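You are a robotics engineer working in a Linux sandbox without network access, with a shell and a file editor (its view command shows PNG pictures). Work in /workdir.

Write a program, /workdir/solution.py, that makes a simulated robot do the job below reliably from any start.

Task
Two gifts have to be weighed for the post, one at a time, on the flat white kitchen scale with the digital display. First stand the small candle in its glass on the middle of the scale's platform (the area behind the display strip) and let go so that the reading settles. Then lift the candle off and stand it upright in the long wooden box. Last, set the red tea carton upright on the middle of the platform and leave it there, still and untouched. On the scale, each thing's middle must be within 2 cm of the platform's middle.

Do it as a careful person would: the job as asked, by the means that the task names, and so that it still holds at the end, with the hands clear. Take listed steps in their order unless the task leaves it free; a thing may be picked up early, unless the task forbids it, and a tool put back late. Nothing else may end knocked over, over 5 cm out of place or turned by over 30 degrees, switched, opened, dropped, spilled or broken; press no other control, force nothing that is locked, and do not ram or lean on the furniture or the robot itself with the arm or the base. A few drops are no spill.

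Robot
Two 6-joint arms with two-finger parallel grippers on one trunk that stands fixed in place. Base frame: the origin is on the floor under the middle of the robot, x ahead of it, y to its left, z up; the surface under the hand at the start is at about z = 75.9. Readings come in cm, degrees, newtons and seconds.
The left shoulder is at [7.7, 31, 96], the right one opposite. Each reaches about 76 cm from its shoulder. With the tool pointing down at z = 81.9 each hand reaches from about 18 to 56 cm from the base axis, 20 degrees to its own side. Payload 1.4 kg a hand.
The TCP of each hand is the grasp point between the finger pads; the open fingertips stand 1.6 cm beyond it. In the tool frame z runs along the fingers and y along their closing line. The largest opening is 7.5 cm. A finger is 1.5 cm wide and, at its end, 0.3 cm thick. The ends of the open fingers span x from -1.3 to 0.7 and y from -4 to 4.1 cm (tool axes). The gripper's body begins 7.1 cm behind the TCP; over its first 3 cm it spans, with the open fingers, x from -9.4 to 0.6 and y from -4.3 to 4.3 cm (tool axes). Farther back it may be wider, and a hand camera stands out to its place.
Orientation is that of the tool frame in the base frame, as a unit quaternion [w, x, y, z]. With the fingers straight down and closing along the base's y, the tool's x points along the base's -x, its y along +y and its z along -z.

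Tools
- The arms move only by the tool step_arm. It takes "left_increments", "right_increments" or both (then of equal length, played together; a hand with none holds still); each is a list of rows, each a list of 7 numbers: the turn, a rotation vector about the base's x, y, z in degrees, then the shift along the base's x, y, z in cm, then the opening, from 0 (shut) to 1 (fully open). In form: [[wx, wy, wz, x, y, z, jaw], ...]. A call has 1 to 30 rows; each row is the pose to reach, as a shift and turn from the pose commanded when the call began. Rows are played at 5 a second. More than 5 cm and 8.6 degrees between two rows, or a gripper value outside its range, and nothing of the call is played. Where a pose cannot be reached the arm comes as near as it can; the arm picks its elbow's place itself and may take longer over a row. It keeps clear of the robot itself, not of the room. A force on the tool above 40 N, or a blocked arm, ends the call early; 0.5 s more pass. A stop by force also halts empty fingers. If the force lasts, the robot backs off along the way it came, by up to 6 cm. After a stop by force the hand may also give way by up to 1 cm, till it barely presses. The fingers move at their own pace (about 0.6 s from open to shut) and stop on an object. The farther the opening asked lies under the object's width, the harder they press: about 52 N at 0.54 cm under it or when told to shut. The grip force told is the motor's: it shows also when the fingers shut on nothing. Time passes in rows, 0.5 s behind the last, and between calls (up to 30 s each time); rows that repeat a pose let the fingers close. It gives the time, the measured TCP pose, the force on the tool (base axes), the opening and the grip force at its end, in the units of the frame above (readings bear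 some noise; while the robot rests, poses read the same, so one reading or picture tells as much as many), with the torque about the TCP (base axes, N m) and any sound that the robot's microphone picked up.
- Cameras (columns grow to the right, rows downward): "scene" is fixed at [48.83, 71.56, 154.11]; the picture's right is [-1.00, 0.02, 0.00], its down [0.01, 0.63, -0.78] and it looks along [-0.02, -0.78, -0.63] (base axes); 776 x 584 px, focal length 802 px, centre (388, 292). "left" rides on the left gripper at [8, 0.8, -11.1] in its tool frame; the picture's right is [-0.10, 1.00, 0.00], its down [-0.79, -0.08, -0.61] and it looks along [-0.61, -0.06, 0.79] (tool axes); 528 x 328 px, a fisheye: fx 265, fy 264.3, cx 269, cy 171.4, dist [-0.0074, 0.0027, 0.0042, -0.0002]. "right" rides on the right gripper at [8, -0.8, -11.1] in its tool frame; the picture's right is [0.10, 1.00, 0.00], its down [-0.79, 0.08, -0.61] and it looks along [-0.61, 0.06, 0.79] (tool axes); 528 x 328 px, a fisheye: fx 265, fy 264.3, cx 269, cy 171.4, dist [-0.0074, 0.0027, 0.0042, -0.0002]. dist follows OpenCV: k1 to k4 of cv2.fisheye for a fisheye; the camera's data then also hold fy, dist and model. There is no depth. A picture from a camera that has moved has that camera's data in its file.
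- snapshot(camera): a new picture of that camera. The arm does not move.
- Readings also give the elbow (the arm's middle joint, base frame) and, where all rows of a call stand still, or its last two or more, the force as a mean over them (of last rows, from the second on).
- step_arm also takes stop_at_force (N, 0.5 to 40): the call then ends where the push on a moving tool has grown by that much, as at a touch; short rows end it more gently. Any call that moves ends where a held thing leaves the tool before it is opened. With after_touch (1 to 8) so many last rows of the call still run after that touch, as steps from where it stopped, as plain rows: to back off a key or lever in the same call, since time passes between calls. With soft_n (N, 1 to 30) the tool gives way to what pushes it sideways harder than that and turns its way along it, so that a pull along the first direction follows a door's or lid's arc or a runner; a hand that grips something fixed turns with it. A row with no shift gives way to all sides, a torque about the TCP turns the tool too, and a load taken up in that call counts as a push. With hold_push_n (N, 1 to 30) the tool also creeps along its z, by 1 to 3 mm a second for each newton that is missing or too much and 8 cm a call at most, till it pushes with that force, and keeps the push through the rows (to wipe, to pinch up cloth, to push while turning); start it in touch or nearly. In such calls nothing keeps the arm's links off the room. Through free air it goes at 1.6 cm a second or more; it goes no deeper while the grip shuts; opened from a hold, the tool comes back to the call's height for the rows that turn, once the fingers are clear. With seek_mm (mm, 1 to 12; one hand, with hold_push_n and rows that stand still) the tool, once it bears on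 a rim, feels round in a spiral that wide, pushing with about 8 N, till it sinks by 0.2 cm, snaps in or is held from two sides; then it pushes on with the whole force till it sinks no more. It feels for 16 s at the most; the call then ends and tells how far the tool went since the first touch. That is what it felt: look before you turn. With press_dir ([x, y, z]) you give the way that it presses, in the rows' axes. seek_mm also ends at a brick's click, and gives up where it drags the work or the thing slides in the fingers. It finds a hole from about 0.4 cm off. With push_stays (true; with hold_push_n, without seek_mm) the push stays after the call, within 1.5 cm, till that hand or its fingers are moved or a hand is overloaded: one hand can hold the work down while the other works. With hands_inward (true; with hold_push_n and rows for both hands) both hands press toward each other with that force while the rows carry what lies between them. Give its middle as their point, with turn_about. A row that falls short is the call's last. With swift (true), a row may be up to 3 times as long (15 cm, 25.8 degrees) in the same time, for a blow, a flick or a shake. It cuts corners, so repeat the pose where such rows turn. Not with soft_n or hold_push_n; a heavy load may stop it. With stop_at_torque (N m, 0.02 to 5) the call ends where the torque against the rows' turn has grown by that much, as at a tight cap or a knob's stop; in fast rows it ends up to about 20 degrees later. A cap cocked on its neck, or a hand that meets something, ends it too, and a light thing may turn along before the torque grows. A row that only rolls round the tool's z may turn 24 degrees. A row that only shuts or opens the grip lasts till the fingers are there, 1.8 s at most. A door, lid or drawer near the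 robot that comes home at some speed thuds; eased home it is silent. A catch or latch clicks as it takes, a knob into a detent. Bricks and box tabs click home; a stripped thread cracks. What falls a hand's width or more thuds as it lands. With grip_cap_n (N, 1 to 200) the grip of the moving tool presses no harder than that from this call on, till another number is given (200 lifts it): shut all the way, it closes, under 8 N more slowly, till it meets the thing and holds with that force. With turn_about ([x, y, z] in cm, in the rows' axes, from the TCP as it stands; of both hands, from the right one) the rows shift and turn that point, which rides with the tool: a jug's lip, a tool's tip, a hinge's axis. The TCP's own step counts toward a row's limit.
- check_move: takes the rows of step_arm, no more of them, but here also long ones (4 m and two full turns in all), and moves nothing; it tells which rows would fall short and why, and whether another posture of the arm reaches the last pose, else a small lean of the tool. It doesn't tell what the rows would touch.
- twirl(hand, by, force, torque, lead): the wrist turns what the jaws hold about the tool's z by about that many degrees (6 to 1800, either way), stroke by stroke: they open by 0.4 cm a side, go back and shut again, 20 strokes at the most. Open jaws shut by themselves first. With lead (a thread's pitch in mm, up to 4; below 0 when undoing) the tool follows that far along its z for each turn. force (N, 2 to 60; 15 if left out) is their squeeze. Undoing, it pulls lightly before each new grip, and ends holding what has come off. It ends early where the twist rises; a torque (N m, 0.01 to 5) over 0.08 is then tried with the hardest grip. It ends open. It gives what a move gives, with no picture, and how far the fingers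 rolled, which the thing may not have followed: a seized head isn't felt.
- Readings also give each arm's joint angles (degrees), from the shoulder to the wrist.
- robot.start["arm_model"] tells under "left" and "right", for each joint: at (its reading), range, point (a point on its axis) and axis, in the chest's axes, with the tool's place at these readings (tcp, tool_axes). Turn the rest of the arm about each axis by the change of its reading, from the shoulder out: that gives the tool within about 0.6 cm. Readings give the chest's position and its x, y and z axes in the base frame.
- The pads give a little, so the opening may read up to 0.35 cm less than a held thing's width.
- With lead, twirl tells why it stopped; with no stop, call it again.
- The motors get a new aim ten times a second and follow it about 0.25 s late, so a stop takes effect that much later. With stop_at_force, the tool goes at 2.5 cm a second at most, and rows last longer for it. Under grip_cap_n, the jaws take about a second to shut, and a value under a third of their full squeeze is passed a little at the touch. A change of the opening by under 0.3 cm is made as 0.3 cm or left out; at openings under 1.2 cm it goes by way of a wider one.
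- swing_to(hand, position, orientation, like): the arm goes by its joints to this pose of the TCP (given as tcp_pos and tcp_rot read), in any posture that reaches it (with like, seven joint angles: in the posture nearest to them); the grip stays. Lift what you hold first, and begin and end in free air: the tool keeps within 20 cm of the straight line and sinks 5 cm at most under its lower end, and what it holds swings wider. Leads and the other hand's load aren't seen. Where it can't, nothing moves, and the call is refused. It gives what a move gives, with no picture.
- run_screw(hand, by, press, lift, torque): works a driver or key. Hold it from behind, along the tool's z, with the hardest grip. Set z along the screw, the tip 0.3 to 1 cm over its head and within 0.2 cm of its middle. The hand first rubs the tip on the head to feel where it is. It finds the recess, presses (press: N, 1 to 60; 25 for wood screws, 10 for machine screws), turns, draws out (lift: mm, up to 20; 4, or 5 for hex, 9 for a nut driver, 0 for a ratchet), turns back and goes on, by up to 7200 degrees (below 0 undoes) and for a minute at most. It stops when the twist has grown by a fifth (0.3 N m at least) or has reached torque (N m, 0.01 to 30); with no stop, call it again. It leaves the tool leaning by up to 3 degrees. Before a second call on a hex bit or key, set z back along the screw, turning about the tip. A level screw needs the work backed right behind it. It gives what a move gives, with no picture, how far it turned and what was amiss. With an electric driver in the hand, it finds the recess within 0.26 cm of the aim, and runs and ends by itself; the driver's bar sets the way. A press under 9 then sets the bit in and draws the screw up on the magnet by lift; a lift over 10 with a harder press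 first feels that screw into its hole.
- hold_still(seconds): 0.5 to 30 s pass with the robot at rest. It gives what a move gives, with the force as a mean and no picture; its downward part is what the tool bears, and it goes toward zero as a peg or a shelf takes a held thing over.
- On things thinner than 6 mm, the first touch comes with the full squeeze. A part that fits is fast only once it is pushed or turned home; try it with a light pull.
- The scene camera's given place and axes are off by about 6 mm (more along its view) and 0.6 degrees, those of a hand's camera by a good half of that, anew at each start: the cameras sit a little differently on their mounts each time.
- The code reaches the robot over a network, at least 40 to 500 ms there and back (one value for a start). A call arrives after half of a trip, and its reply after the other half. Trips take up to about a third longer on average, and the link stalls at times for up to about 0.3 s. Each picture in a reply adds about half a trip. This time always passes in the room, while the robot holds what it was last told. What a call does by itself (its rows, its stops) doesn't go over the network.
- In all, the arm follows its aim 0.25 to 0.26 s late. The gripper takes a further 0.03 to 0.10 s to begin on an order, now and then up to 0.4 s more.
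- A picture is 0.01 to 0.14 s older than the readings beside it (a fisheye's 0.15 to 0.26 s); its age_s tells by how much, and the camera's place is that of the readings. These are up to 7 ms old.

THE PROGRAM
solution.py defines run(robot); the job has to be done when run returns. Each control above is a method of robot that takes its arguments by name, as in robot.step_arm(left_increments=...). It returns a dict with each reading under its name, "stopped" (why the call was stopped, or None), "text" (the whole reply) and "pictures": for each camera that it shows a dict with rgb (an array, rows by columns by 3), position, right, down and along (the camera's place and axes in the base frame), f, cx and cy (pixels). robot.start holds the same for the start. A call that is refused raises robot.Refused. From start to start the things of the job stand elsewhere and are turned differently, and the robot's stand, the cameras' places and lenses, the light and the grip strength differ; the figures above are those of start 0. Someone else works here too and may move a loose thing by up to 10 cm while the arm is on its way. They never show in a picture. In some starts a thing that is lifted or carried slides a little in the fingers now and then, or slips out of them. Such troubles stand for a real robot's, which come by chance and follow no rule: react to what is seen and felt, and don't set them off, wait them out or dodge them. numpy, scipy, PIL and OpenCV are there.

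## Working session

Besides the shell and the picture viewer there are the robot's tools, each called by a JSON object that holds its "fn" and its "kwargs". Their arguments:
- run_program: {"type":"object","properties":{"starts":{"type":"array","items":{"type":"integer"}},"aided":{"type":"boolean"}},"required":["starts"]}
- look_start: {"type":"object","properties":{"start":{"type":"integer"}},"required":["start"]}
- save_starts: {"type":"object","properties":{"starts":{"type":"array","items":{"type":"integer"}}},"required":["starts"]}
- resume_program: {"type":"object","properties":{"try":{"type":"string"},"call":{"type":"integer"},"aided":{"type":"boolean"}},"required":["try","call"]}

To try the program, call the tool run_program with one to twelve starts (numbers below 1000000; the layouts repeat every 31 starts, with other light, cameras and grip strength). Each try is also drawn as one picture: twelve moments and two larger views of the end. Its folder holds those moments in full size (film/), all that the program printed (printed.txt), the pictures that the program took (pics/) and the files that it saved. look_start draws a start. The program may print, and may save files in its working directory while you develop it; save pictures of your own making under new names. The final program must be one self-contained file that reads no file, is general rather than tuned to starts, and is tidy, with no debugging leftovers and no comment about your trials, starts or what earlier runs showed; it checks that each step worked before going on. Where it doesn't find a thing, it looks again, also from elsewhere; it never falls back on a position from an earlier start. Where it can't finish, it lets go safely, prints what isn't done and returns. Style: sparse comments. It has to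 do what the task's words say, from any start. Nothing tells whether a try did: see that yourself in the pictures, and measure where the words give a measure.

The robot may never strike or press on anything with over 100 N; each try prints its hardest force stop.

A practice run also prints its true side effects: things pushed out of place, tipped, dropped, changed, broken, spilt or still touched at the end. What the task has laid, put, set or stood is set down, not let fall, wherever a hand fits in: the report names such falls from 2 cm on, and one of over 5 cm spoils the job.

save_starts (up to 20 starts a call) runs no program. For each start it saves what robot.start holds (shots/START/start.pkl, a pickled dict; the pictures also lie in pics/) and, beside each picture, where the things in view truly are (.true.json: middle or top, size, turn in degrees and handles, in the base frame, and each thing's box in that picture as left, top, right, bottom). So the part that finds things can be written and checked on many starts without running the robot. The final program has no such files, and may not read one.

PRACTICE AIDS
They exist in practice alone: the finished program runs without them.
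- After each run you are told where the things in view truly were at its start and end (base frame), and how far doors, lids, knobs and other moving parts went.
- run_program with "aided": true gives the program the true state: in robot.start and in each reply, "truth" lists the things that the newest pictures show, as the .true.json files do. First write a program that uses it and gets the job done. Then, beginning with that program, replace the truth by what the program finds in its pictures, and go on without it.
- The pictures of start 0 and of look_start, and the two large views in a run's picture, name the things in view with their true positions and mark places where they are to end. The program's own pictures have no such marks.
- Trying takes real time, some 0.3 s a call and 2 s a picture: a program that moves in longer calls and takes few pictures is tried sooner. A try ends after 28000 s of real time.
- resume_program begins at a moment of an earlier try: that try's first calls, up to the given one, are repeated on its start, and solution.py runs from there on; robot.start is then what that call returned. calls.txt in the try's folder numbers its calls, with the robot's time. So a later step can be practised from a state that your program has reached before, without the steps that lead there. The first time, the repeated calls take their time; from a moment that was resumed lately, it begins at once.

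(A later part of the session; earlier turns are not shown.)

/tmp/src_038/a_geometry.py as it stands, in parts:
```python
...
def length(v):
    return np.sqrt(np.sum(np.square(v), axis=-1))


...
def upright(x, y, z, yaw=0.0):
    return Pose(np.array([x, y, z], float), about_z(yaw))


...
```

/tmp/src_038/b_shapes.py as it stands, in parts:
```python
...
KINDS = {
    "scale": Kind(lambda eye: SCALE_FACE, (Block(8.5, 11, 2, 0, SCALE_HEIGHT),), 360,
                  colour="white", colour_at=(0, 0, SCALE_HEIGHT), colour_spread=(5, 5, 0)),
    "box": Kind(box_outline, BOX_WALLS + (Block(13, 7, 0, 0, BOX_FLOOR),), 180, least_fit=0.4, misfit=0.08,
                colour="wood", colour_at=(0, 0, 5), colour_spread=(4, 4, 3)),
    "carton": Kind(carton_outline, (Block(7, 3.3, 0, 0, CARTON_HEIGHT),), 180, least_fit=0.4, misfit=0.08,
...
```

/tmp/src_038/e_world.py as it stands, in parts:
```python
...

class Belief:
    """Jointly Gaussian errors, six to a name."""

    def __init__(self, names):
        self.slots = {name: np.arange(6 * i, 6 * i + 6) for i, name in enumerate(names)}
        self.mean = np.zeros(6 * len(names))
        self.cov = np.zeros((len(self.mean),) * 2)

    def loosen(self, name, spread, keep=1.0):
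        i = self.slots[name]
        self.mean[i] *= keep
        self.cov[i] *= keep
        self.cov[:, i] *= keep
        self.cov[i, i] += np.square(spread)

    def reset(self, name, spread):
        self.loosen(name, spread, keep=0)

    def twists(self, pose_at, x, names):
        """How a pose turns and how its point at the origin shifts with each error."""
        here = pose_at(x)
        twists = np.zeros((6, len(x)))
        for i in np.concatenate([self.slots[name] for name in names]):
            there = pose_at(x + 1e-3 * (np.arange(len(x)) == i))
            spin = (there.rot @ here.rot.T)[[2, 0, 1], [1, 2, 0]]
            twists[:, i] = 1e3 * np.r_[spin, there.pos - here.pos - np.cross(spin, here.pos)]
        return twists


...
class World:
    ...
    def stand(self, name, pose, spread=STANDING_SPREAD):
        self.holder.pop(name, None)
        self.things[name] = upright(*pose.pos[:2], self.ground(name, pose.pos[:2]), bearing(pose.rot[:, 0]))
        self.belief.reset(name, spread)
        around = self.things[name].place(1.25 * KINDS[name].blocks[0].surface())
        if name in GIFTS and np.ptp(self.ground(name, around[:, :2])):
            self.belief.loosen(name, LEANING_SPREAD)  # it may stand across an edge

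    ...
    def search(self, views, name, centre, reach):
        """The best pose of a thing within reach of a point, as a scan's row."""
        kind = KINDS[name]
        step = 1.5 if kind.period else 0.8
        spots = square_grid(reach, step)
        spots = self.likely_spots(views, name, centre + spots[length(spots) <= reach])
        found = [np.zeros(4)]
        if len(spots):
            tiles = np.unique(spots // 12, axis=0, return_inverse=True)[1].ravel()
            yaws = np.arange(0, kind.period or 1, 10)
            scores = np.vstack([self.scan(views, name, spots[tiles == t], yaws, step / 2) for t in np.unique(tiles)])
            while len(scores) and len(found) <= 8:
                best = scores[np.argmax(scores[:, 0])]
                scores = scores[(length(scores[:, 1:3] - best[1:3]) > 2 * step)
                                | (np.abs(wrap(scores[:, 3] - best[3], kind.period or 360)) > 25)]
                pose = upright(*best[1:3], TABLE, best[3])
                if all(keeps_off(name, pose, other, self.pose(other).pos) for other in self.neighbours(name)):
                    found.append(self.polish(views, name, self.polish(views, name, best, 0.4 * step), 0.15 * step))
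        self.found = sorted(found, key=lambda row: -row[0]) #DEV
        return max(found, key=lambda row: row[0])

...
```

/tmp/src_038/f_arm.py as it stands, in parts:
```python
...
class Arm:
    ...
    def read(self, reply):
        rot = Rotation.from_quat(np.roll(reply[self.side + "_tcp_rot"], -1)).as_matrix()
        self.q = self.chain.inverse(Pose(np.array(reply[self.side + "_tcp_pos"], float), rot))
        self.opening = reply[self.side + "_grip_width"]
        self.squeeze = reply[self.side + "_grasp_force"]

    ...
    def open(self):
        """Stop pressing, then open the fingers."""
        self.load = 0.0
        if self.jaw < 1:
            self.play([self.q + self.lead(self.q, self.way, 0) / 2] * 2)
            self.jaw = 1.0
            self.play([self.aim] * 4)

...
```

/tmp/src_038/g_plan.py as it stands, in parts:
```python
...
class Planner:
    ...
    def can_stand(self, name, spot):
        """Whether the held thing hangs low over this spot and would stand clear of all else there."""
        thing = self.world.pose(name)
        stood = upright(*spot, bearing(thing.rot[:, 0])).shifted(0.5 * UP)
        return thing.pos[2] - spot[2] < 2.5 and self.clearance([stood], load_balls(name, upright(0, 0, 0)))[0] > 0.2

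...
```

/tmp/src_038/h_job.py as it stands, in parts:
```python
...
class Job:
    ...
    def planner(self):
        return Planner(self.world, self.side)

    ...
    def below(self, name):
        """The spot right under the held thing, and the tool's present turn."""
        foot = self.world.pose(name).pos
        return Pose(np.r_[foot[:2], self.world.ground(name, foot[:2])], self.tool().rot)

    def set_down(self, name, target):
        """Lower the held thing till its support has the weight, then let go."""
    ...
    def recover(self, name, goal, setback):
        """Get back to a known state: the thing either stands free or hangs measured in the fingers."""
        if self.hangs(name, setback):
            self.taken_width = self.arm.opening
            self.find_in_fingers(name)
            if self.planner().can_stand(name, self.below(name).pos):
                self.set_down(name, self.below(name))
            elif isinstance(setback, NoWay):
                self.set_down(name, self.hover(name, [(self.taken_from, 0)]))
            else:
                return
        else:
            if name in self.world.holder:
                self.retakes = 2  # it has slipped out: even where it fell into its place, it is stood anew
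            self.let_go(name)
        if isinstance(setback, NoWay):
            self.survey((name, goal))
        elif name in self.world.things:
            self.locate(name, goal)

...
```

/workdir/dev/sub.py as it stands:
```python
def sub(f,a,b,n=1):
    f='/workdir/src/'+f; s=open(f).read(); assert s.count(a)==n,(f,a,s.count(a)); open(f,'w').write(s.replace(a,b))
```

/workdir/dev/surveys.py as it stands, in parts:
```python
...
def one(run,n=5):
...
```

```bash
cd /workdir; cat src/f_arm.py src/g_plan.py
```

```text
# ---------------------------------------------------------------- driving the soft joints

STIFFNESS = np.array([80.0, 80, 80, 10, 10, 10])  # N m per radian
FRICTION_LAG = np.array([0.2, 0.2, 0.6, 0.42, 0.3, 0.3])
SHOULDER_LAG_PER_CM = 0.0135
RESIDUAL_LIMIT = np.array([0.4, 0.8, 0.9, 1.2, 0.6, 0.6])
LEARNING_RATE = 0.4
LARGEST_MISS = 3.5
MAX_ROWS = 30


class Arm:
    """One arm, driven in joint readings; its aim leads by what friction and load hold back."""

    def __init__(self, robot, side):
        self.robot, self.side = robot, side
        self.chain = Chain(robot.start, side)
        self.read(robot.start)
        self.camera_at = self.chain.forward(self.q).local(robot.start["pictures"][side]["position"])
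        self.lose_aim()
        self.jaw = 1.0
        self.load = 0.0
        self.residual = {-1: np.zeros(6), 1: np.zeros(6)}

    def read(self, reply):
        rot = Rotation.from_quat(np.roll(reply[self.side + "_tcp_rot"], -1)).as_matrix()
        self.q = self.chain.inverse(Pose(np.array(reply[self.side + "_tcp_pos"], float), rot))
        self.opening = reply[self.side + "_grip_width"]
        self.squeeze = reply[self.side + "_grasp_force"]

    def lose_aim(self):
        """At the start and after a stop, the commanded pose is known only to lie near the measured one."""
        self.aim, self.way = self.q, np.zeros(6)
        self.aim_doubts = [0.75, 0.45, 0.3]

    def lead(self, q, way, load):
        """How far the aim has to lie beyond joints that move this way under this load."""
        tool, axes, points = self.chain.frames(q)
        torque = np.sum(axes * np.cross(tool.pos - points, UP * load), -1) / 100
        lag = FRICTION_LAG + SHOULDER_LAG_PER_CM * length((points[4] - points[1])[:2]) * (np.arange(6) == 1)
        return np.degrees(torque / STIFFNESS) + way * lag + sum((way == w) * self.residual[w] for w in (-1, 1))

    def play(self, aims, **options):
        """Send joint aims as rows, with rows put in between where two lie too far apart."""
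        poses = [self.chain.forward(self.aim)]
        for aim in aims:
            last, pose = poses[-1], self.chain.forward(aim)
            count = int(max(length(pose.pos - last.pos) / 4.8, length(turn_between(last.rot, pose.rot)) / 8.3)) + 1
            poses += [last.toward(pose, (k + 1) / count) for k in range(count)]
        for first in range(0, len(poses) - 1, MAX_ROWS):
            origin, *part = poses[first:first + MAX_ROWS + 1]
            rows = [[*turn_between(origin.rot, p.rot).tolist(), *(p.pos - origin.pos).tolist(), self.jaw] for p in part]
            try:
                reply = self.robot.step_arm(**{self.side + "_increments": rows}, **options)
            except self.robot.Refused as refusal:
                raise Setback(f"a move was refused: {refusal}") from refusal
            self.read(reply)
            self.aim = self.chain.inverse(part[-1])
            if reply["stopped"] or any("out of reach" in key for key in reply):
                self.lose_aim()
                note("STOPPED", reply["text"]) #DEV
                if reply["stopped"]:
                    raise (Slip if "left the tool" in reply["stopped"] else Setback)(reply["stopped"])
                if length(part[-1].pos - origin.pos) > 1:
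                    raise Setback("the arm fell short")

    def follow(self, path, load=None, in_touch=False):
        """Go through these joint readings, taking up or giving away load on the way."""
        loads = np.linspace(self.load, self.load if load is None else load, min(len(path), 3) + 1)[1:]
        way, driven = self.way.copy(), np.zeros(6, bool)
        idle_lead = self.aim - self.q - self.lead(self.q, way, self.load)
        turning_point, aims = self.q.copy(), []
        for i, q in enumerate(path):
            moves = np.abs(q - turning_point) > 0.03
            way[moves], turning_point[moves] = np.sign(q - turning_point)[moves], q[moves]
            driven |= moves
            self.load = loads[min(i, len(loads) - 1)]
            aims.append(self.chain.within_limits(q + self.lead(q, way, self.load) + idle_lead * ~driven))
        self.way = way
        self.play(aims + aims[-1:])
        miss = self.chain.forward(self.q).pos - self.chain.forward(path[-1]).pos
        if length(miss) > LARGEST_MISS:
            self.play([self.q] * 2)
            raise (HeldUp if unit(miss)[2] > 0.7 else Setback)("the arm is held back")
        missed = self.aim - self.q - self.lead(self.q, way, self.load)
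        note(f"  follow {self.side} n={len(path)} miss", self.chain.forward(self.q).pos - self.chain.forward(path[-1]).pos, way * driven, missed, self.opening) #DEV
        if not in_touch:
            self.learn(missed * driven)

    def learn(self, missed):
        """Put a miss down to the aim while that is in doubt, and else to friction."""
        doubt = self.aim_doubts.pop(0) if self.aim_doubts else 0
        self.aim = self.aim - doubt * missed
        for way, residual in self.residual.items():
            residual += LEARNING_RATE * (1 - doubt) * missed * (self.way == way)
            np.clip(residual, -RESIDUAL_LIMIT, RESIDUAL_LIMIT, out=residual)

    def correct(self, shift):
        """Shift the tool a little by the three stiff joints alone."""
        tool, axes, points = self.chain.frames(self.q)
        slopes = np.radians(np.cross(axes, tool.pos - points))[:3].T
        change = np.linalg.solve(slopes.T @ slopes + 0.003 * np.eye(3), slopes.T @ shift)
        self.follow([self.q + np.r_[change, 0, 0, 0]])

    def shut(self, force):
        self.jaw = 0.0
        self.play([self.aim] * 4, grip_cap_n=force)

    def open(self):
        """Stop pressing, then open the fingers."""
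        self.load = 0.0
        if self.jaw < 1:
            self.play([self.q + self.lead(self.q, self.way, 0) / 2] * 2)
            self.jaw = 1.0
            self.play([self.aim] * 4)

    def picture(self):
        """A picture of the hand's camera, taken once the arm has stopped swaying."""
        for _ in range(4):
            picture = self.robot.snapshot(camera=self.side)["pictures"][self.side]
            if length(self.chain.forward(self.q).place(self.camera_at) - picture["position"]) < 0.2:
                break
            note("SWAY") #DEV
            self.read(self.robot.hold_still(seconds=1))
        return picture


# ---------------------------------------------------------------- planning

STAND = Block(16, 43, 0, TABLE, 86.5)
ARM_FOOT = drum(4, -10, 4)
APPROACH = 11.0
LEAST_SLACK, LEAST_ROOM, LEAST_CLEARANCE = 0.65, 2.5, -0.4
TUCK_RADIUS, TUCK_HEIGHT = 27, 103
HEIGHT_COST, CLIMB_COST, LENGTH_COST = 0.15, 0.4, 0.7


@dataclass(frozen=True)
class Gift:
    weight: float
    squeeze: float
    speed: float
    widths: tuple
    holds: dict  # the cost of each place for the TCP: (height, distance short of the middle)


GIFTS = {"candle": Gift(2.5, 40, 2.0, (5.5, 7.3), {(4.4, 0): 0, (5.2, 0): 0.25, (5.2, 0.6): 1, (6.2, 1.6): 18}),
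         "carton": Gift(1.5, 8, 1.2, (4.8, 7.0), {(4.8, 0): 0, (4.8, 2): 1, (5.2, 4): 3, (5.4, 5.5): 8})}


@dataclass
class Stop:
    """A tool pose at a thing, and the way from there into the free."""
    pose: Pose
    away: np.ndarray
    cost: float

    def backed(self, distance):
        return self.pose.shifted(self.away * distance)


@dataclass
class Grasp:
    side: str
    yaw: float
    pitch: float
    hold: tuple
    slope: float = 90

    def stop(self, name, thing):
        """The grasp on a thing as it stands now; the carton is taken across its width."""
        yaw = self.yaw + (wrap(bearing(thing.rot[:, 0]) - self.yaw, 180) if KINDS[name].period else 0)
        height, short = self.hold
        leaning = Pose(thing.pos, turn(np.degrees(np.cross(UP, thing.rot[:, 2]))))
        pose = leaning @ tool_pose(height * UP + short * way_out(yaw, 0), yaw, self.pitch)
        return Stop(pose, leaning.rot @ way_out(yaw, self.slope), 0)


def way_out(yaw, slope):
    return about_z(yaw) @ [-np.cos(np.radians(slope)), 0, np.sin(np.radians(slope))]


def heading(tool):
    return bearing(tool.rot[:, 1]) - 90


def span(start, end):
    """Length of the way between two poses, two degrees counting as a cm."""
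    return max(length(end.pos - start.pos), length(turn_between(start.rot, end.rot)) / 2)


def crowding(clearance):
    return np.maximum(2.5 - clearance, 0) ** 2


class Planner:
    """Grasps, places and routes for one arm among the things as they are known now."""

    def __init__(self, world, side):
        self.world, self.side = world, side
        self.chain = world.arms[side].chain
        self.solids = {name: [(world.pose(name), block) for block in KINDS[name].blocks]
                       for name in world.things if name not in world.holder}
        self.solids["robot"] = [(upright(0, 0, 0), STAND), (upright(*self.chain.base), ARM_FOOT)]
        self.solids["chairs"] = world.chairs
        self.hand = hand_balls(FULL_OPENING)

    def clearance(self, poses, balls, without=()):
        """Least gap to the surroundings at each pose."""
        points = np.array([pose.place(balls[:, :3]) for pose in poses])
        gap = points[..., 2] - TABLE
        middle = points.mean((0, 1))
        size = length(points - middle).max() + 8
        for pose, block in [s for name in self.solids if name not in without for s in self.solids[name]]:
            if block.distance(pose.local(middle)) < size:
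                gap = np.minimum(gap, block.distance(pose.local(points)))
        return (gap - balls[:, 3]).min(1)

    def strain(self, pose):
        """Cost of a pose for the joints; infinite where they cannot take it."""
        q = self.world.readings_for(self.side, pose)
        room, slack = self.chain.room(q), min(self.chain.slack(q), self.chain.slack(self.chain.inverse(pose)))
        if slack < LEAST_SLACK or room < LEAST_ROOM:
            return np.inf
        wrist_turn = ((q[4] - 90) / 60) ** 2 + (q[5] / 120) ** 2
        return 0.5 * max(2.5 - slack, 0) ** 2 + 0.03 * max(10 - room, 0) ** 2 + wrist_turn

    def rate(self, name, thing, pose, yaw, slopes):
        """The best way in and out for the hand at a thing that stands at this pose."""
        best = Stop(pose, UP, np.inf), 90
        strain = self.strain(pose)
        if strain < np.inf:
            body = self.hand[self.hand[:, 2] < -5]
            for slope in slopes:
                away = way_out(yaw, slope)
                poses = [pose.shifted(away * d) for d in (0, 2, 4.5, 7.5, APPROACH)]
                gaps = self.clearance(poses, self.hand, without=[name])
                own = min(KINDS[name].blocks[0].distance(thing.local(p.place(body[:, :3]))).min() for p in poses[:3])
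                cost = strain + self.strain(poses[-1]) / 3 + crowding(gaps).mean() + crowding(gaps.min()) \
                    + crowding(own + 1) + ((slope - slopes[0]) / 60) ** 2
                if min(gaps.min(), own) > LEAST_CLEARANCE and cost < best[0].cost:
                    best = Stop(pose, away, cost), slope
        return best

    def yaws_toward(self, point, step):
        return bearing(point[:2] - self.chain.base[:2]) + np.arange(-90, 91, step)

    def grasps(self, name, pitch, hold):
        """The cheapest grasp with this pitch and hold, and its cost."""
        thing = self.world.pose(name)
        yaws = bearing(thing.rot[:, 0]) + np.array([0, 180]) if KINDS[name].period else self.yaws_toward(thing.pos, 7.5)
        best = np.inf, None
        for yaw in yaws:
            grasp = Grasp(self.side, yaw, pitch, hold)
            stop, grasp.slope = self.rate(name, thing, grasp.stop(name, thing).pose, yaw, slopes_for(pitch))
            if stop.cost < best[0]:
                best = stop.cost, grasp
        return best

    def tipping_risk(self, name, yaw):
        """The narrow carton is steadiest on the scale's edge when it crosses it aslant."""
        if name != "carton" or "scale" not in self.solids:
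            return 0
        return 4 * np.cos(2 * np.radians(yaw - bearing(self.world.pose("scale").rot[:, 0]))) ** 2

    def placing(self, name, spots, held):
        """The cheapest way to stand a thing, held at this pose in the tool frame, on one of the spots."""
        best = Stop(None, UP, np.inf)
        load = load_balls(name, held)
        pitch = bearing(-held.rot[[2, 0], 2])
        for spot, spot_cost in spots:
            for yaw in self.yaws_toward(spot, 15):
                pose = tool_pose(spot, yaw, pitch)
                pose = pose.shifted(spot - pose.place(held.pos))
                stop, _ = self.rate(name, pose @ held, pose, yaw, slopes_for(pitch))
                stop.cost += spot_cost + self.tipping_risk(name, yaw)
                if stop.cost < best.cost:
                    above = [pose.shifted(UP * h) for h in (3, 6.5, self.height_to_clear(spot))]
                    gaps = np.minimum(self.clearance(above, self.hand, [name]), self.clearance(above, load, [name]))
                    stop.cost += crowding(gaps.min()) + self.strain(above[-1]) / 3
                    if gaps.min() > 0 and stop.cost < best.cost:
                        best = stop
        return best

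    def can_stand(self, name, spot):
        """Whether the held thing hangs low over this spot and would stand clear of all else there."""
        thing = self.world.pose(name)
        stood = upright(*spot, bearing(thing.rot[:, 0])).shifted(0.5 * UP)
        return thing.pos[2] - spot[2] < 2.5 and self.clearance([stood], load_balls(name, upright(0, 0, 0)))[0] > 0.2

    def height_to_clear(self, spot):
        """How high above a spot the way down begins."""
        in_box = "box" in self.solids and BOX_HULL.beside(self.world.pose("box").local(spot)) < 0
        return BOX_HEIGHT + 1.5 if in_box else 3.0

    # ------------------------------------------------------------ routes, as lists of joint readings

    def tucked(self, azimuth, pitch=20):
        pose = tool_pose([*(self.chain.base + about_z(azimuth)[:, 0] * TUCK_RADIUS)[:2], TUCK_HEIGHT], azimuth, pitch)
        return self.chain.inverse(pose)

    def straight(self, start, end):
        """Readings along a straight line between two poses."""
        count = int(span(start, end)) + 1
        return [self.world.readings_for(self.side, start.toward(end, (k + 1) / count)) for k in range(count)]

    def route_cost(self, path, balls):
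        if not self.chain.can_follow(path):
            return np.inf
        poses = [self.world.tool(self.side, q) for q in path]
        gaps = np.concatenate([self.clearance(poses[i:i + 8], balls) for i in range(0, len(poses), 8)])
        if gaps.min() < min(gaps[0], gaps[-1], 0.8) - 0.5:
            return np.inf
        return crowding(gaps).sum() + 0.03 * len(path)

    def cheapest(self, paths, balls, surcharges=0):
        """The route that keeps clearest."""
        costs = np.array([self.route_cost(path, balls) for path in paths]) + surcharges
        note("  routes", costs) #DEV
        if min(costs) == np.inf:
            raise NoWay("there is no free way for the arm")
        return paths[int(np.argmin(costs))]

    def travel(self, goal):
        """A route for the empty hand to these joint readings."""
        start, here = self.world.arms[self.side].q, self.world.tool(self.side)
        tucks = [self.tucked(self.chain.sign * q[0]) for q in (start, goal)]
        outward = unit((here.pos - self.chain.base) * (1, 1, 0))
        rises = [[]] + [self.straight(here, here.shifted(by)) for by in (6 * UP, 14 * UP, 9 * outward + 5 * UP)]
        paths = [rise + joint_line([rise[-1] if rise else start, *via, goal])
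                 for rise in rises for via in ([], tucks[:1], tucks[1:], tucks)]
        return self.cheapest(paths, self.hand + [0, 0, 0, 1])

    def withdrawal(self):
        """A straight way into the free for the open hand, along the gap between its fingers."""
        here = self.world.tool(self.side)
        slopes = slopes_for(bearing(-here.rot[2, [2, 0]]))
        ends = [here.shifted(way_out(heading(here), slope) * distance)
                for slope in slopes for distance in (APPROACH, APPROACH / 2)]
        surcharges = 15 * crowding(self.clearance(ends, self.hand) - 2) + 5 * (np.arange(len(ends)) > 0)
        return self.cheapest([self.straight(here, end) for end in ends], self.hand, surcharges)

    def skim(self, corners, balls):
        """Poses along a track, as low as keeps them clear, and what that way costs."""
        track = [a.toward(b, k / count) for a, b in zip(corners, corners[1:])
                 for count in [int(span(a, b) / 1.5) + 1] for k in range(count)]
        track = corners[:1] * 3 + track + corners[-1:] * 4
        first, last = corners[0].pos[2], corners[-1].pos[2]
        levels = min(first, last) + np.arange(19.0)
        climb = np.abs(levels[:, None] - levels)
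        total, choices = 100 * np.abs(levels - first), []
        for pose in track:
            gaps = self.clearance([pose.at_height(level) for level in levels], balls)
            costs = total[:, None] + np.where(climb > 4, np.inf, CLIMB_COST * climb) \
                + (crowding(gaps) + HEIGHT_COST * (levels - levels[0])) * np.maximum(climb / 1.5, 1)
            choices.append(costs.argmin(0))
            total = costs.min(0)
        picked = [np.argmin(total + 100 * np.abs(levels - last))]
        for choice in choices[:0:-1]:
            picked.insert(0, choice[picked[0]])
        poses = [pose.at_height(levels[k]) for pose, k in zip(track, picked)]
        return poses[1:-1], HEIGHT_COST * sum(picked) + LENGTH_COST * len(track)

    def carry(self, name, goal):
        """A low route for a held thing to this tool pose, keeping it upright; the carton is best turned early."""
        here = self.world.tool(self.side)
        balls = np.vstack([self.hand, load_balls(name, here.inverse() @ self.world.pose(name))])
        paths, surcharges = [], []
        for back, aside, turned in itertools.product((0, 5, 10), (0, -8, 8), (1, 0.5) if name == "carton" else [0.5]):
            backed = here.shifted(back * way_out(heading(here), 0))
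            middle = backed.toward(goal, 0.5).shifted(aside * unit(np.cross(UP, goal.pos - backed.pos)))
            poses, surcharge = self.skim([here, backed, Pose(middle.pos, here.toward(goal, turned).rot), goal], balls)
            paths.append([q for a, b in zip([here, *poses], [*poses, goal]) for q in self.straight(a, b)])
            surcharges.append(surcharge + 30 * (1 - turned))
        return self.cheapest(paths, balls, surcharges)


def slopes_for(pitch):
    return [90 - pitch] + [slope for slope in (10, 40, 65, 90) if abs(slope - 90 + pitch) > 12]


def load_balls(name, held):
    """Points all over a held thing, in the tool frame."""
    points = KINDS[name].blocks[0].surface()
    return np.c_[held.place(points), np.zeros(len(points))]


def joint_line(corners):
    return [a + (b - a) * (k + 1) / count for a, b in zip(corners, corners[1:])
            for count in [int(np.abs(b - a).max() / 1.5) + 1] for k in range(count)]


def paced(chain, start, path, speed):
    """One reading per row along a path, at up to speed cm a row; gently at both ends and near full stretch."""
    path = np.array([start, *path])
    rows = [max(span(chain.forward(a), chain.forward(b)) / speed, abs(b[2] - a[2]) / max(chain.bend(b) / 6, 3), 1e-6)
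            for a, b in zip(path, path[1:])]
    gone = np.cumsum([0, *rows])
    count = int(gone[-1]) + 3
    steps = np.minimum(np.minimum(np.arange(count) + 1, count - np.arange(count) - 0.3), 3)
    marks = np.cumsum(steps) / steps.sum() * gone[-1]
    return list(np.array([np.interp(marks, gone, column) for column in path.T]).T)


def plan_move(world, name, spots):
    """The arm and grasp that suit both where a thing stands and where it goes."""
    options = []
    for side, pitch, (hold, hold_cost) in itertools.product(SIDES, range(0, 76, 5), GIFTS[name].holds.items()):
        cost, grasp = Planner(world, side).grasps(name, pitch, hold)
        if grasp:
            options.append((cost + ((pitch - 25) / 40) ** 2 + hold_cost, grasp))
    best = np.inf, None
    for cost, grasp in sorted(options, key=lambda option: option[0]):
        if cost < best[0]:
            held = grasp.stop(name, world.pose(name)).pose.inverse() @ world.pose(name)
            total = cost + Planner(world, grasp.side).placing(name, spots, held).cost
            if total < best[0]:
                best = total, grasp
    note("plan", name, best) #DEV
    return best[1]
```

```bash
cd /workdir; cat dev/allsurveys.py; cat /tmp/nap.py; cat dev/sub.py; cat dev/final.sh; cat dev/build.sh
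```

```text
"""allsurveys.py OUT [runs] : the first survey of each logged run against the layout's truth"""
exec(open('/workdir/dev/surveys.py').read().split("def one")[0])
def layout_truth(s):
    T={}
    for k in [s%31]+[k for k in range(31,420) if k%31==s%31]:
        if os.path.exists(f'shots/{k}'):
            try: T={**shot_truth(k),**T}
            except KeyError: pass
    return T
def survey_of(run,n=5):
    L=log_of(run); w=fake_world(L[0][1]); views=[]
    for k,r in L[1:]:
        if k!='snapshot':
            for a in w.arms.values(): a.update(r)
        if k=='snapshot':
            c=r['kw']['camera']
            if views and views[-1].name==c and c!='scene' and np.abs(views[-1].q-w.arms[c].q).max()<2: views.pop()
            if len(views)==n: break
            views.append(w.view(c,r['pictures'][c]))
        elif k=='step_arm' and len(views)==n: break
    return w,views
def one(run):
    NOTES.clear(); t=time.process_time()
    try:
        T=layout_truth(int(run.split('start')[1])); w,views=survey_of(run)
        if [v.name for v in views]!=['scene','left','left','right','right']: return run+' skip'
        w.survey(views)
    except Exception as e: return run+' error '+repr(e)
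    ref=w.pose('scale').pos[:2]-T['scale'][:2] if 'scale' in w.things else 0
    ev={a[0].split(' in ')[0][5:]:a[1][0] for a in NOTES if str(a[0]).startswith('find')}
    out=[]
    for name in KINDS:
        if name not in w.things: out.append(f'{name[:4]}:MISSING({ev[name]:.2f})'); continue
        if name not in T: out.append(f'{name[:4]}:?({ev[name]:.2f})'); continue
        e=min(length(w.pose(name).pos[:2]-T[m][:2]-ref) for m in ([name] if 'shaker' not in name else ['shaker','second shaker']))
        out.append(f'{name[:4]}:{e:.1f}{"!" if e>1.5 else ""}({ev[name]:.2f})')
    return run+' '+' '.join(out)+' cpu %.0f'%(time.process_time()-t)
if __name__=='__main__':
    from multiprocessing import Pool
    cv2.setNumThreads(1)
    runs=sys.argv[2:] or list({r.split('start')[1]:r for r in sorted(os.path.basename(os.path.dirname(f)) for f in glob.glob('runs/0[123]*/log.pkl')) if r[:3] not in ('036',)}.values())
    with Pool(2) as p, open(sys.argv[1],'w') as f:
        for l in p.imap(one,runs): print(l,file=f,flush=True)
exec(open('/workdir/dev/surveys.py').read().split("if __name__")[0])
w,views,T=survey_of('039_start544',5); w.survey(views); print(T['napkins'],list(w.things))
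w.things.pop('napkins',None)
t=T['napkins']; spots=t[:2]+square_grid(2,.5)
print('likely',len(w.likely_spots(views,'napkins',spots)),len(spots))
for hiding in (False,True):
  for blur in (.75,.45,.18):
    s=w.scan(views,'napkins',spots,t[2]+np.arange(-15,16,5),blur,hiding); b=s[np.argmax(s[:,0])]
    print(hiding,blur,b,[round(float(w.scan([v],'napkins',b[None,1:3],[b[3]],blur,hiding)[0,0]),2) for v in views])
w.search(views,'napkins',w.pose('tray').pos[:2],21.3); print(*w.found,sep='\n')
sp=square_grid(21.3,1.5); sp=w.likely_spots(views,'napkins',w.pose('tray').pos[:2]+sp[length(sp)<=21.3]); 
sc=np.vstack([w.scan(views,'napkins',p[None],np.arange(0,180,10),.75) for p in sp]); print(sc[np.argsort(-sc[:,0])[:10]])
w.stand('napkins',upright(*b[1:3],0,b[3])); mont([draw(w,v,['napkins'],S=1.3) for v in views[1:]],'/tmp/a.png',2)
def sub(f,a,b,n=1):
    f='/workdir/src/'+f; s=open(f).read(); assert s.count(a)==n,(f,a,s.count(a)); open(f,'w').write(s.replace(a,b))
#!/bin/bash
cd /workdir; cat src/*.py | grep -v '#DEV' > solution.py; python3 -c "import ast;ast.parse(open('solution.py').read())"
#!/bin/bash
cd /workdir; (cat src/*.py dev/tail.py "$@") > solution.py; python3 -c "import ast;ast.parse(open('solution.py').read())"
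```

```bash
cd /workdir; grep -n "least_evidence" src/*.py; sed -n '/^class Kind/,/^SUPPORTS/p' src/b_shapes.py; cat dev/surveys.py
```

```text
src/b_shapes.py:156:    least_evidence: float = 0.2
src/b_shapes.py:167:SHAKER = Kind(shaker_outline, (drum(2.4, 0, 8.5),), least_fit=0.4, least_evidence=0.3, misfit=0.15,
src/b_shapes.py:176:    "tray": Kind(lambda eye: TRAY_EDGE, (Block(*TRAY_AXES, 14, 0, TRAY_HEIGHT),), 180, least_evidence=0.12, misfit=0.1),
src/b_shapes.py:183:    "candle": Kind(candle_outline, (drum(CANDLE_RADIUS, 0, CANDLE_HEIGHT),), least_fit=0.3, least_evidence=0.25,
src/e_world.py:371:        if evidence >= KINDS[name].least_evidence:
src/e_world.py:373:        return evidence >= KINDS[name].least_evidence
src/e_world.py:424:        if best[0] > max(staying[0] + 0.08, KINDS[name].least_evidence):
class Kind:
    outline: object
    blocks: tuple
    period: int = 0
    least_fit: float = 0.35
    least_evidence: float = 0.2
    misfit: float = 0.06
    colour: str = ""
    colour_at: tuple = (0, 0, 0)
    colour_spread: tuple = (1.5, 1.5, 1.5)


BOX_WALLS = tuple(Block(13, 0.35, 0, 0, BOX_HEIGHT, y=y) for y in (-6.65, 6.65)) + \
    tuple(Block(0.35, 7, 0, 0, BOX_HEIGHT, x=x) for x in (-12.65, 12.65))
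BOX_HULL = Block(13, 7, 0, 0, BOX_HEIGHT)
FINGERS = Kind(finger_outline, (), least_fit=0.6, misfit=0.02)
SHAKER = Kind(shaker_outline, (drum(2.4, 0, 8.5),), least_fit=0.4, least_evidence=0.3, misfit=0.15,
              colour="black", colour_at=(0, 0, 7.7), colour_spread=(1, 1, 0.3))
KINDS = {
    "scale": Kind(lambda eye: SCALE_FACE, (Block(8.5, 11, 2, 0, SCALE_HEIGHT),), 360,
                  colour="white", colour_at=(0, 0, SCALE_HEIGHT), colour_spread=(5, 5, 0)),
    "box": Kind(box_outline, BOX_WALLS + (Block(13, 7, 0, 0, BOX_FLOOR),), 180, least_fit=0.4, misfit=0.08,
                colour="wood", colour_at=(0, 0, 5), colour_spread=(4, 4, 3)),
    "carton": Kind(carton_outline, (Block(7, 3.3, 0, 0, CARTON_HEIGHT),), 180, least_fit=0.4, misfit=0.08,
                   colour="red", colour_at=(0, 0, 3), colour_spread=(3, 3, 2)),
    "tray": Kind(lambda eye: TRAY_EDGE, (Block(*TRAY_AXES, 14, 0, TRAY_HEIGHT),), 180, least_evidence=0.12, misfit=0.1),
    "lamp": Kind(lamp_outline, (drum(6, 15, 26), drum(0.6, 0, 16), drum(4, 0, 2.5)), least_fit=0.3, misfit=0.25,
                 colour="white", colour_at=(0, 0, 21), colour_spread=(3, 3, 3)),
    "shaker": SHAKER,
    "second shaker": SHAKER,
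    "napkins": Kind(napkins_outline, (Block(5.9, 1.7, 0.7, 0, 13.9), Block(5, 2.4, 0, 0, 10)), 180, misfit=0.25,
                    colour="white", colour_at=(0, 0, 8), colour_spread=(1, 1, 4)),
    "candle": Kind(candle_outline, (drum(CANDLE_RADIUS, 0, CANDLE_HEIGHT),), least_fit=0.3, least_evidence=0.25,
                   misfit=0.05, colour="wax", colour_at=(0, 0, 2.5)),
}
# What may be stood on: (name, half sizes, squareness of its edge, height).
SUPPORTS = (("tray", TRAY_AXES, 2, TRAY_HEIGHT), ("scale", (8.5, 11), 20, SCALE_HEIGHT),
exec(open('/workdir/dev/new.py').read())
def note(*a): NOTES.append(a)
NOTES=[]
def survey_of(run,n=5):
    L=log_of(run); w=fake_world(L[0][1]); views=[]; truth=list(L[0][1].get('truth',[]))
    for k,r in L[1:]:
        for a in w.arms.values():
            if k!='snapshot': a.update(r)
        truth+=r.get('truth',[])
        if k=='snapshot':
            c=r['kw']['camera']
            if views and views[-1].name==c and c!='scene' and np.abs(views[-1].q-w.arms[c].q).max()<2: views.pop()
            if len(views)==n: break
            views.append(w.view(c,r['pictures'][c]))
        elif k=='step_arm' and len(views)==n: break
    return w,views,true_things(truth)
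def one(run,n=5):
    NOTES.clear()
    w,views,T=survey_of(run,n); w.survey(views)
    ref=w.pose('scale').pos[:2]-T['scale'][:2] if 'scale' in w.things else 0
    ev={a[0].split(' in ')[0][5:]:a[1][0] for a in NOTES if str(a[0]).startswith('find')}
    out=[]
    for name in KINDS:
        if name not in w.things: out.append(f'{name[:4]}:MISSING({ev[name]:.2f})'); continue
        if name not in T: out.append(f'{name[:4]}:?({ev[name]:.2f})'); continue
        e=min(length(w.pose(name).pos[:2]-T[m][:2]-ref) for m in ([name] if 'shaker' not in name else ['shaker','second shaker']))
        out.append(f'{name[:4]}:{e:.1f}{"!" if e>1.5 else ""}({ev[name]:.2f})')
    return run+' '+' '.join(out)+'  seen '+''.join(str(len(v.matches)) for v in views)
if __name__=='__main__':
    from multiprocessing import Pool
    with Pool(2) as p:
        for l in p.imap(one,[os.path.basename(r) for r in sys.argv[1:]]): print(l,flush=True)
```

```bash
cd /workdir; cat > /tmp/edit.py <<'EOF'
exec(open('/workdir/dev/sub.py').read())
sub('e_world.py', '''            while len(scores) and len(found) <= 8:
''', '''            convincing = 2 * evidence_needed(name, views)
            while len(scores) and len(found) <= (8 if max(row[0] for row in found) > convincing else 24):
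''')
sub('e_world.py', '''        if evidence >= KINDS[name].least_evidence:
            self.stand(name, upright(x, y, 0, yaw), spread)
        return evidence >= KINDS[name].least_evidence
''', '''        if evidence < evidence_needed(name, views):
            return False
        self.stand(name, upright(x, y, 0, yaw), spread)
        return True
''')
sub('e_world.py', "max(staying[0] + 0.08, KINDS[name].least_evidence)", "max(staying[0] + 0.08, evidence_needed(name, views))")
sub('e_world.py', '''class Belief:
''', '''def evidence_needed(name, views):
    """Chance edges add up over many pictures, too."""
    return KINDS[name].least_evidence * max(1, len(views) / 5)


class Belief:
''')
sub('h_job.py', '''            if self.planner().can_stand(name, self.below(name).pos):
                self.set_down(name, self.below(name))
''', '''            below = self.below(name)
            if length(below.pos - self.taken_from) < 1.5 or self.planner().can_stand(name, below.pos):
                self.set_down(name, below)
''')
EOF
python3 /tmp/edit.py; cat dev/new.py | head -30; cat runs/039_start544/printed.txt | head -30; grep -v follow runs/039_start544/dev.txt | cut -c1-200 | tail -60
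```

```text
import os; os.environ["OMP_NUM_THREADS"]=os.environ["OPENBLAS_NUM_THREADS"]="1"
import sys,pickle,json,glob,os,time; sys.path.insert(0,'/workdir')
from mont import mont
exec(open('/workdir/dev/dims.py').read())
for _f in sorted(glob.glob('/workdir/src/*.py')): exec(compile(open(_f).read(),_f,'exec'))
np.set_printoptions(precision=2,suppress=True,linewidth=170)
def start_of(s): return pickle.load(open(f'/workdir/shots/{s}/start.pkl','rb'))
def log_of(run): return pickle.load(open(f'/workdir/runs/{run}/log.pkl','rb'))
NAMES={'jar candle':'candle','tea box':'carton','peg box':'box','kitchen scale':'scale','oval tray':'tray','table pepper shaker':'shaker','table salt shaker':'second shaker','battery table lamp':'lamp','napkin holder':'napkins'}
def true_things(truth,complete=True):
    W={}
    for t in truth:
        if t['name'] in NAMES and 'centre' in t: W[NAMES[t['name']]]=np.array([*t['centre'][:2],t['yaw']])
    for t in truth:
        if t['name']=='peg box' and 'top' in t: W.setdefault('box',np.array([*t['top'][:2],t['yaw']]))
        if t['name']=='kitchen scale pan': W.setdefault('scale',np.array([*(np.array(t['top'])-about_z(t['yaw'])@[0,1.8,0])[:2],t['yaw']]))
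    if complete:
        c=W['candle']; R=about_z(c[2]+135)[:2,:2]
        for n,p in {'tray':(79.2,10.6,-85),'shaker':(78.3,-3.7,-135),'second shaker':(83.1,-.3,-135),'lamp':(86.3,9.2,-135),'napkins':(73.5,19.1,-95)}.items():
            W.setdefault(n,np.r_[c[:2]+R@(np.array(p[:2])-[73.3,7.6]),p[2]+c[2]+135])
    return W
def shot_truth(s): return true_things([t for c in ('scene','left','right') for t in json.load(open(f'/workdir/shots/{s}/pics/000_{c}.true.json'))['things']])
class FakeArm:
    def __init__(s,start,side): s.side=side; s.chain=Chain(start,side); s.update(start)
    def update(s,r):
        k=s.side
        if k+'_tcp_pos' in r:
            s.q=s.chain.inverse(Pose(np.array(r[k+'_tcp_pos']),Rotation.from_quat(np.roll(r[k+'_tcp_rot'],-1)).as_matrix())); s.opening=r[k+'_grip_width']
def fake_world(start): return World({k:FakeArm(start,k) for k in SIDES})
def put_truth(w,T,spread=None):
Setback: there is no free way for the arm
Setback: there is no room to set the candle down
Setback: there is no room to set the candle down
Giving up: there is no room to set the candle down
Not done: the candle on the scale
Not done: the candle in the box
Not done: the carton on the scale
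calls 52 cpu 128
[23 t81] find candle in ['scene', 'left', 'left', 'right', 'right', 'left', 'left', 'right', 'right'] [  2.    71.28 -17.32   0.  ] [  2.    71.28 -17.32   0.  ] [  1.87  70.88 -17.16   0.  ]
[23 t81]  view 5 scene scale:0.79/0.9 box:0.71/1.0 carton:0.75/1.0 tray:0.80/0.1 lamp:0.63/0.4 shaker:0.88/1.0 second:0.88/1.0 candle:0.69/0.4
[23 t81]  view 6 left scale:0.78/0.9 box:0.66/1.0 carton:0.70/0.5 tray:0.74/0.3 napkin:0.42/0.5 candle:0.67/1.0
[23 t81]  view 7 left scale:0.77/1.0 box:0.66/1.0 carton:0.70/1.0 tray:0.45/0.6 lamp:0.79/0.3 napkin:0.46/0.8 candle:0.67/0.9
[23 t81]  view 8 right scale:0.77/0.9 box:0.56/0.1 carton:0.65/0.9 tray:0.74/0.4 lamp:0.76/0.6 shaker:0.88/1.0 second:0.87/0.4
[23 t81]  view 9 right scale:0.78/1.0 box:0.71/0.5 carton:0.68/1.0 tray:0.68/0.6 lamp:0.73/0.8 shaker:0.89/1.0 second:0.88/0.8 napkin:0.35/0.9
[23 t81]  view 10 left scale:0.72/0.8 box:0.66/0.8 carton:0.71/1.0 lamp:0.83/0.6 candle:0.67/1.0
[23 t81]  view 11 left scale:0.80/1.0 box:0.66/1.0 carton:0.67/0.5 tray:0.47/0.6 lamp:0.81/0.5 napkin:0.40/0.9 candle:0.69/1.0
[23 t81]  view 12 right scale:0.68/0.8 box:0.72/1.0 carton:0.74/1.0 tray:0.76/0.3 lamp:0.40/0.4 shaker:0.90/1.0 second:0.88/1.0 candle:0.60/0.7
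[23 t81]  view 13 right scale:0.71/0.8 box:0.69/1.0 carton:0.73/1.0 tray:0.65/0.6 lamp:0.71/0.8 shaker:0.89/1.0 second:0.86/1.0 napkin:0.38/0.7 candle:0.75/0.2
[23 t81]     scale true [55.83  3.57 76.9 ] tilt 0 err [ 0.16 -0.48 -0.01] yaw -1.3 
[23 t81]     carton true [41.  -9.9 79.9] tilt 0 err [-0.2  -0.16  0.02] yaw -1.4 
[23 t81]     candle true [ 71.2 -16.8  80.1] tilt 0 err [-0.34 -0.7  -0.  ] yaw 0.0 
[23 t81] plan candle (np.float64(17.35409361573084), Grasp(side='right', yaw=np.float64(-34.085447279524374), pitch=60, hold=(5.2, 0), slope=65))
[23 t81]   routes [ inf  inf 4.76 4.79  inf  inf 4.97 5.36  inf  inf  inf  inf  inf  inf 5.09 5.9 ]
[26 t117]  view 14 right tray:0.51/0.4 lamp:0.60/0.4 napkin:0.49/0.1 candle:0.69/0.2
[26 t117]  view 15 scene scale:0.81/0.4 box:0.69/0.5 carton:0.74/1.0 tray:0.80/0.1 lamp:0.70/0.4 shaker:0.87/1.0 second:0.88/1.0 candle:0.59/0.5
[26 t117]     scale true [55.83  3.57 76.9 ] tilt 0 err [ 0.05 -0.54 -0.01] yaw -1.3 
[26 t117]     carton true [41.  -9.9 79.9] tilt 0 err [-0.27 -0.25  0.02] yaw -1.1 
[26 t117]     candle true [ 71.2 -16.8  80.1] tilt 0 err [-0.46 -0.73 -0.01] yaw 0.0 
[26 t117] off [6.81 0.09 8.75]
[28 t122]  view 16 right tray:0.58/0.2 lamp:0.71/0.1 napkin:0.53/0.1 candle:0.72/0.7
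[28 t122]     scale true [55.83  3.57 76.9 ] tilt 0 err [ 0.01 -0.56 -0.01] yaw -1.4 
[28 t122]     carton true [41.  -9.9 79.9] tilt 0 err [-0.33 -0.26  0.02] yaw -1.1 
[28 t122]     candle true [ 71.2 -16.8  80.1] tilt 0 err [-0.62 -0.89 -0.02] yaw 0.0 
[28 t122] off [ 3.82 -0.42  5.06]
[32 t127]  view 17 right tray:0.60/0.3 candle:0.71/1.0
[32 t127]     scale true [55.83  3.57 76.9 ] tilt 0 err [-0.02 -0.57 -0.01] yaw -1.4 
[32 t127]     carton true [41.  -9.9 79.9] tilt 0 err [-0.35 -0.26  0.02] yaw -1.1 
[32 t127]     candle true [ 71.2 -16.8  80.1] tilt 0 err [-0.71 -0.93 -0.02] yaw 0.0 
[32 t127] off [ 1.8  -0.05  2.42]
[34 t130]  view 18 right tray:0.55/0.3 lamp:0.59/0.1 candle:0.59/1.0
[34 t130]     scale true [55.83  3.57 76.9 ] tilt 0 err [-0.04 -0.59 -0.01] yaw -1.4 
[34 t130]     carton true [41.  -9.9 79.9] tilt 0 err [-0.38 -0.27  0.02] yaw -1.1 
[34 t130]     candle true [ 71.2 -16.8  80.1] tilt 0 err [-0.68 -0.89 -0.02] yaw 0.0 
[34 t130] off [ 0.4  -0.01  0.22]
[38 t135]  view 19 right tray:0.60/0.3 lamp:0.76/0.2 candle:0.66/0.9
[38 t135]  view 20 scene scale:0.91/0.1 box:0.73/0.7 carton:0.71/0.7 lamp:0.68/0.3 shaker:0.87/1.0 second:0.88/1.0 candle:0.63/0.1
[38 t135]     scale true [55.83  3.57 76.9 ] tilt 0 err [-0.05 -0.58 -0.01] yaw -1.6 
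[38 t135]     carton true [41.  -9.9 79.9] tilt 0 err [-0.34 -0.28  0.02] yaw -0.9 
[38 t135]     candle true [ 71.1 -16.8  82.5] tilt 0 err [-0.72 -0.7   0.14] yaw 0.0 [-0.05  0.58  0.09  0.08  0.03  0.03]
[38 t135]   routes [inf inf inf inf inf inf inf inf inf]
[38 t135] AGAIN there is no free way for the arm
[40 t135]  view 21 right tray:0.62/0.3 lamp:0.77/0.2 candle:0.58/1.0
[40 t135]  view 22 scene scale:0.91/0.1 box:0.73/0.7 carton:0.71/0.7 lamp:0.69/0.3 shaker:0.87/1.0 second:0.88/1.0 candle:0.64/0.1
[40 t135]     scale true [55.83  3.57 76.9 ] tilt 0 err [-0.06 -0.59 -0.01] yaw -1.7 
[40 t135]     carton true [41.  -9.9 79.9] tilt 0 err [-0.35 -0.29  0.02] yaw -0.9 
[40 t135]     candle true [ 71.1 -16.7  82.5] tilt 0 err [-0.78 -0.78  0.16] yaw 0.0 [-0.02  0.01  0.08 -0.01  0.01 -0.09]
[40 t135] AGAIN there is no room to set the candle down
[42 t135]  view 23 right tray:0.60/0.3 lamp:0.76/0.1 candle:0.62/0.9
[42 t135]  view 24 scene scale:0.91/0.1 box:0.73/0.7 carton:0.71/0.7 lamp:0.69/0.3 shaker:0.87/1.0 second:0.88/1.0 candle:0.62/0.1
[42 t135]     scale true [55.83  3.57 76.9 ] tilt 0 err [-0.08 -0.59 -0.01] yaw -1.9 
[42 t135]     carton true [41.  -9.9 79.9] tilt 0 err [-0.36 -0.3   0.02] yaw -1.0 
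[42 t135]     candle true [ 71.1 -16.7  82.5] tilt 0 err [-0.78 -0.79  0.16] yaw 0.0 [ 0.    0.46  0.01 -0.01  0.01 -0.03]
[42 t135] AGAIN there is no room to set the candle down
[44 t148] down 0.5 [-0.18 -0.27 -0.3 ]
[45 t150] down 1.1 [-0.1   0.01 -0.31]
[47 t153]   routes [736.88 637.79 788.05 648.48    inf    inf    inf 248.92]
[48 t155]   routes [199.65 209.16 673.8  435.61   8.72  12.47    inf    inf]
[49 t159]   routes [ inf 3.03  inf 3.06  inf 3.57  inf 3.6  2.19 3.81 2.22 3.84  inf 3.69  inf 3.72]
```

```bash
cd /workdir; cat > /tmp/t544.py <<'EOF'
exec(open('/workdir/dev/surveys.py').read().split("if __name__")[0])
for n in (5,9):
    t=time.process_time(); print(one('039_start544',n), time.process_time()-t, flush=True)
EOF
python3 /tmp/t544.py; wc -l /tmp/base.txt; grep -E "MISSING|!|error" /tmp/base.txt
```

```text
039_start544 scal:0.0(2.42) box:0.6(1.20) cart:0.2(1.48) tray:0.3(1.04) lamp:0.6(1.07) shak:0.4(2.05) seco:0.3(1.83) napk:21.5!(0.33) cand:0.3(1.23)  seen 77889 45.395608753000005
039_start544 scal:0.0(4.21) box:0.9(2.49) cart:0.4(2.80) tray:0.7(1.81) lamp:0.9(2.35) shak:0.7(3.57) seco:0.6(3.42) napk:1.0(0.74) cand:0.6(2.58)  seen 879798999 76.618698852
49 /tmp/base.txt
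014_start28 scal:0.0(1.63) box:0.3(0.87) cart:0.2(1.23) tray:0.2(0.69) lamp:MISSING(0.14) shak:0.1(1.33) seco:0.2(0.65) napk:0.4(0.60) cand:0.2(0.98) cpu 43
```

```bash
cd /workdir; python3 /tmp/nap.py
```

```text
[ 82.7 -17.  175. ] ['scale', 'box', 'carton', 'tray', 'lamp', 'shaker', 'second shaker', 'napkins', 'candle']
likely 81 81
False 0.75 [  0.31  82.2  -16.5  170.  ] [0.04, -0.02, 0.12, 0.0, 0.18]
False 0.45 [  0.29  82.2  -17.5  185.  ] [-0.02, -0.02, 0.03, 0.0, 0.25]
False 0.18 [  0.2  83.7 -17.  180. ] [-0.09, 0.01, 0.09, 0.0, 0.2]
True 0.75 [  0.36  82.2  -16.   175.  ] [0.0, -0.02, 0.1, 0.0, 0.23]
True 0.45 [  0.36  82.7  -16.5  175.  ] [0.02, 0.01, 0.17, 0.0, 0.16]
True 0.18 [  0.3  82.7 -16.5 175. ] [-0.0, 0.0, 0.16, 0.0, 0.13]
[  0.32  82.62 -16.61 174.2 ]
[  0.16  87.19 -29.21 165.8 ]
[  0.15  77.59 -25.01  75.8 ]
[  0.14  82.17 -26.66  28.4 ]
[  0.13  62.74 -12.56  21.55]
[  0.13  58.84 -29.29 175.77]
[  0.13  61.02 -17.66  -1.05]
[  0.13  56.67 -16.01  31.57]
[  0.11  57.27 -15.86  28.45]
[  0.05  56.37 -21.79  81.05]
[  0.04  54.72 -25.39   0.  ]
[  0.04  64.02 -15.26  98.95]
[  0.02  61.92 -17.21 135.77]
[  0.02  58.54 -17.51  61.58]
[  0.02  58.77 -15.64  -5.25]
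[  0.02  64.69 -19.91 135.77]
[  0.01  81.64 -33.56  13.15]
[0. 0. 0. 0.]
[ -0.    55.02 -19.31  97.38]
[ -0.01  61.54 -29.29 128.45]
[ -0.02  57.19 -28.99 124.75]
[ -0.02  58.54 -23.96 147.35]
[ -0.04  53.29 -25.54  60.  ]
[ -0.04  54.79 -25.39  93.15]
[ -0.07  56.44 -29.21 109.98]
[[  0.55  72.79 -23.89  90.  ]
 [  0.52  72.79 -23.89 100.  ]
 [  0.51  68.29 -26.89 160.  ]
 [  0.49  59.29 -17.89 100.  ]
 [  0.49  59.29 -17.89  90.  ]
 [  0.46  56.29 -22.39  80.  ]
 [  0.45  59.29 -17.89  80.  ]
 [  0.45  78.79 -25.39  80.  ]
 [  0.44  66.79 -26.89 160.  ]
 [  0.44  63.79 -13.39  10.  ]]
```

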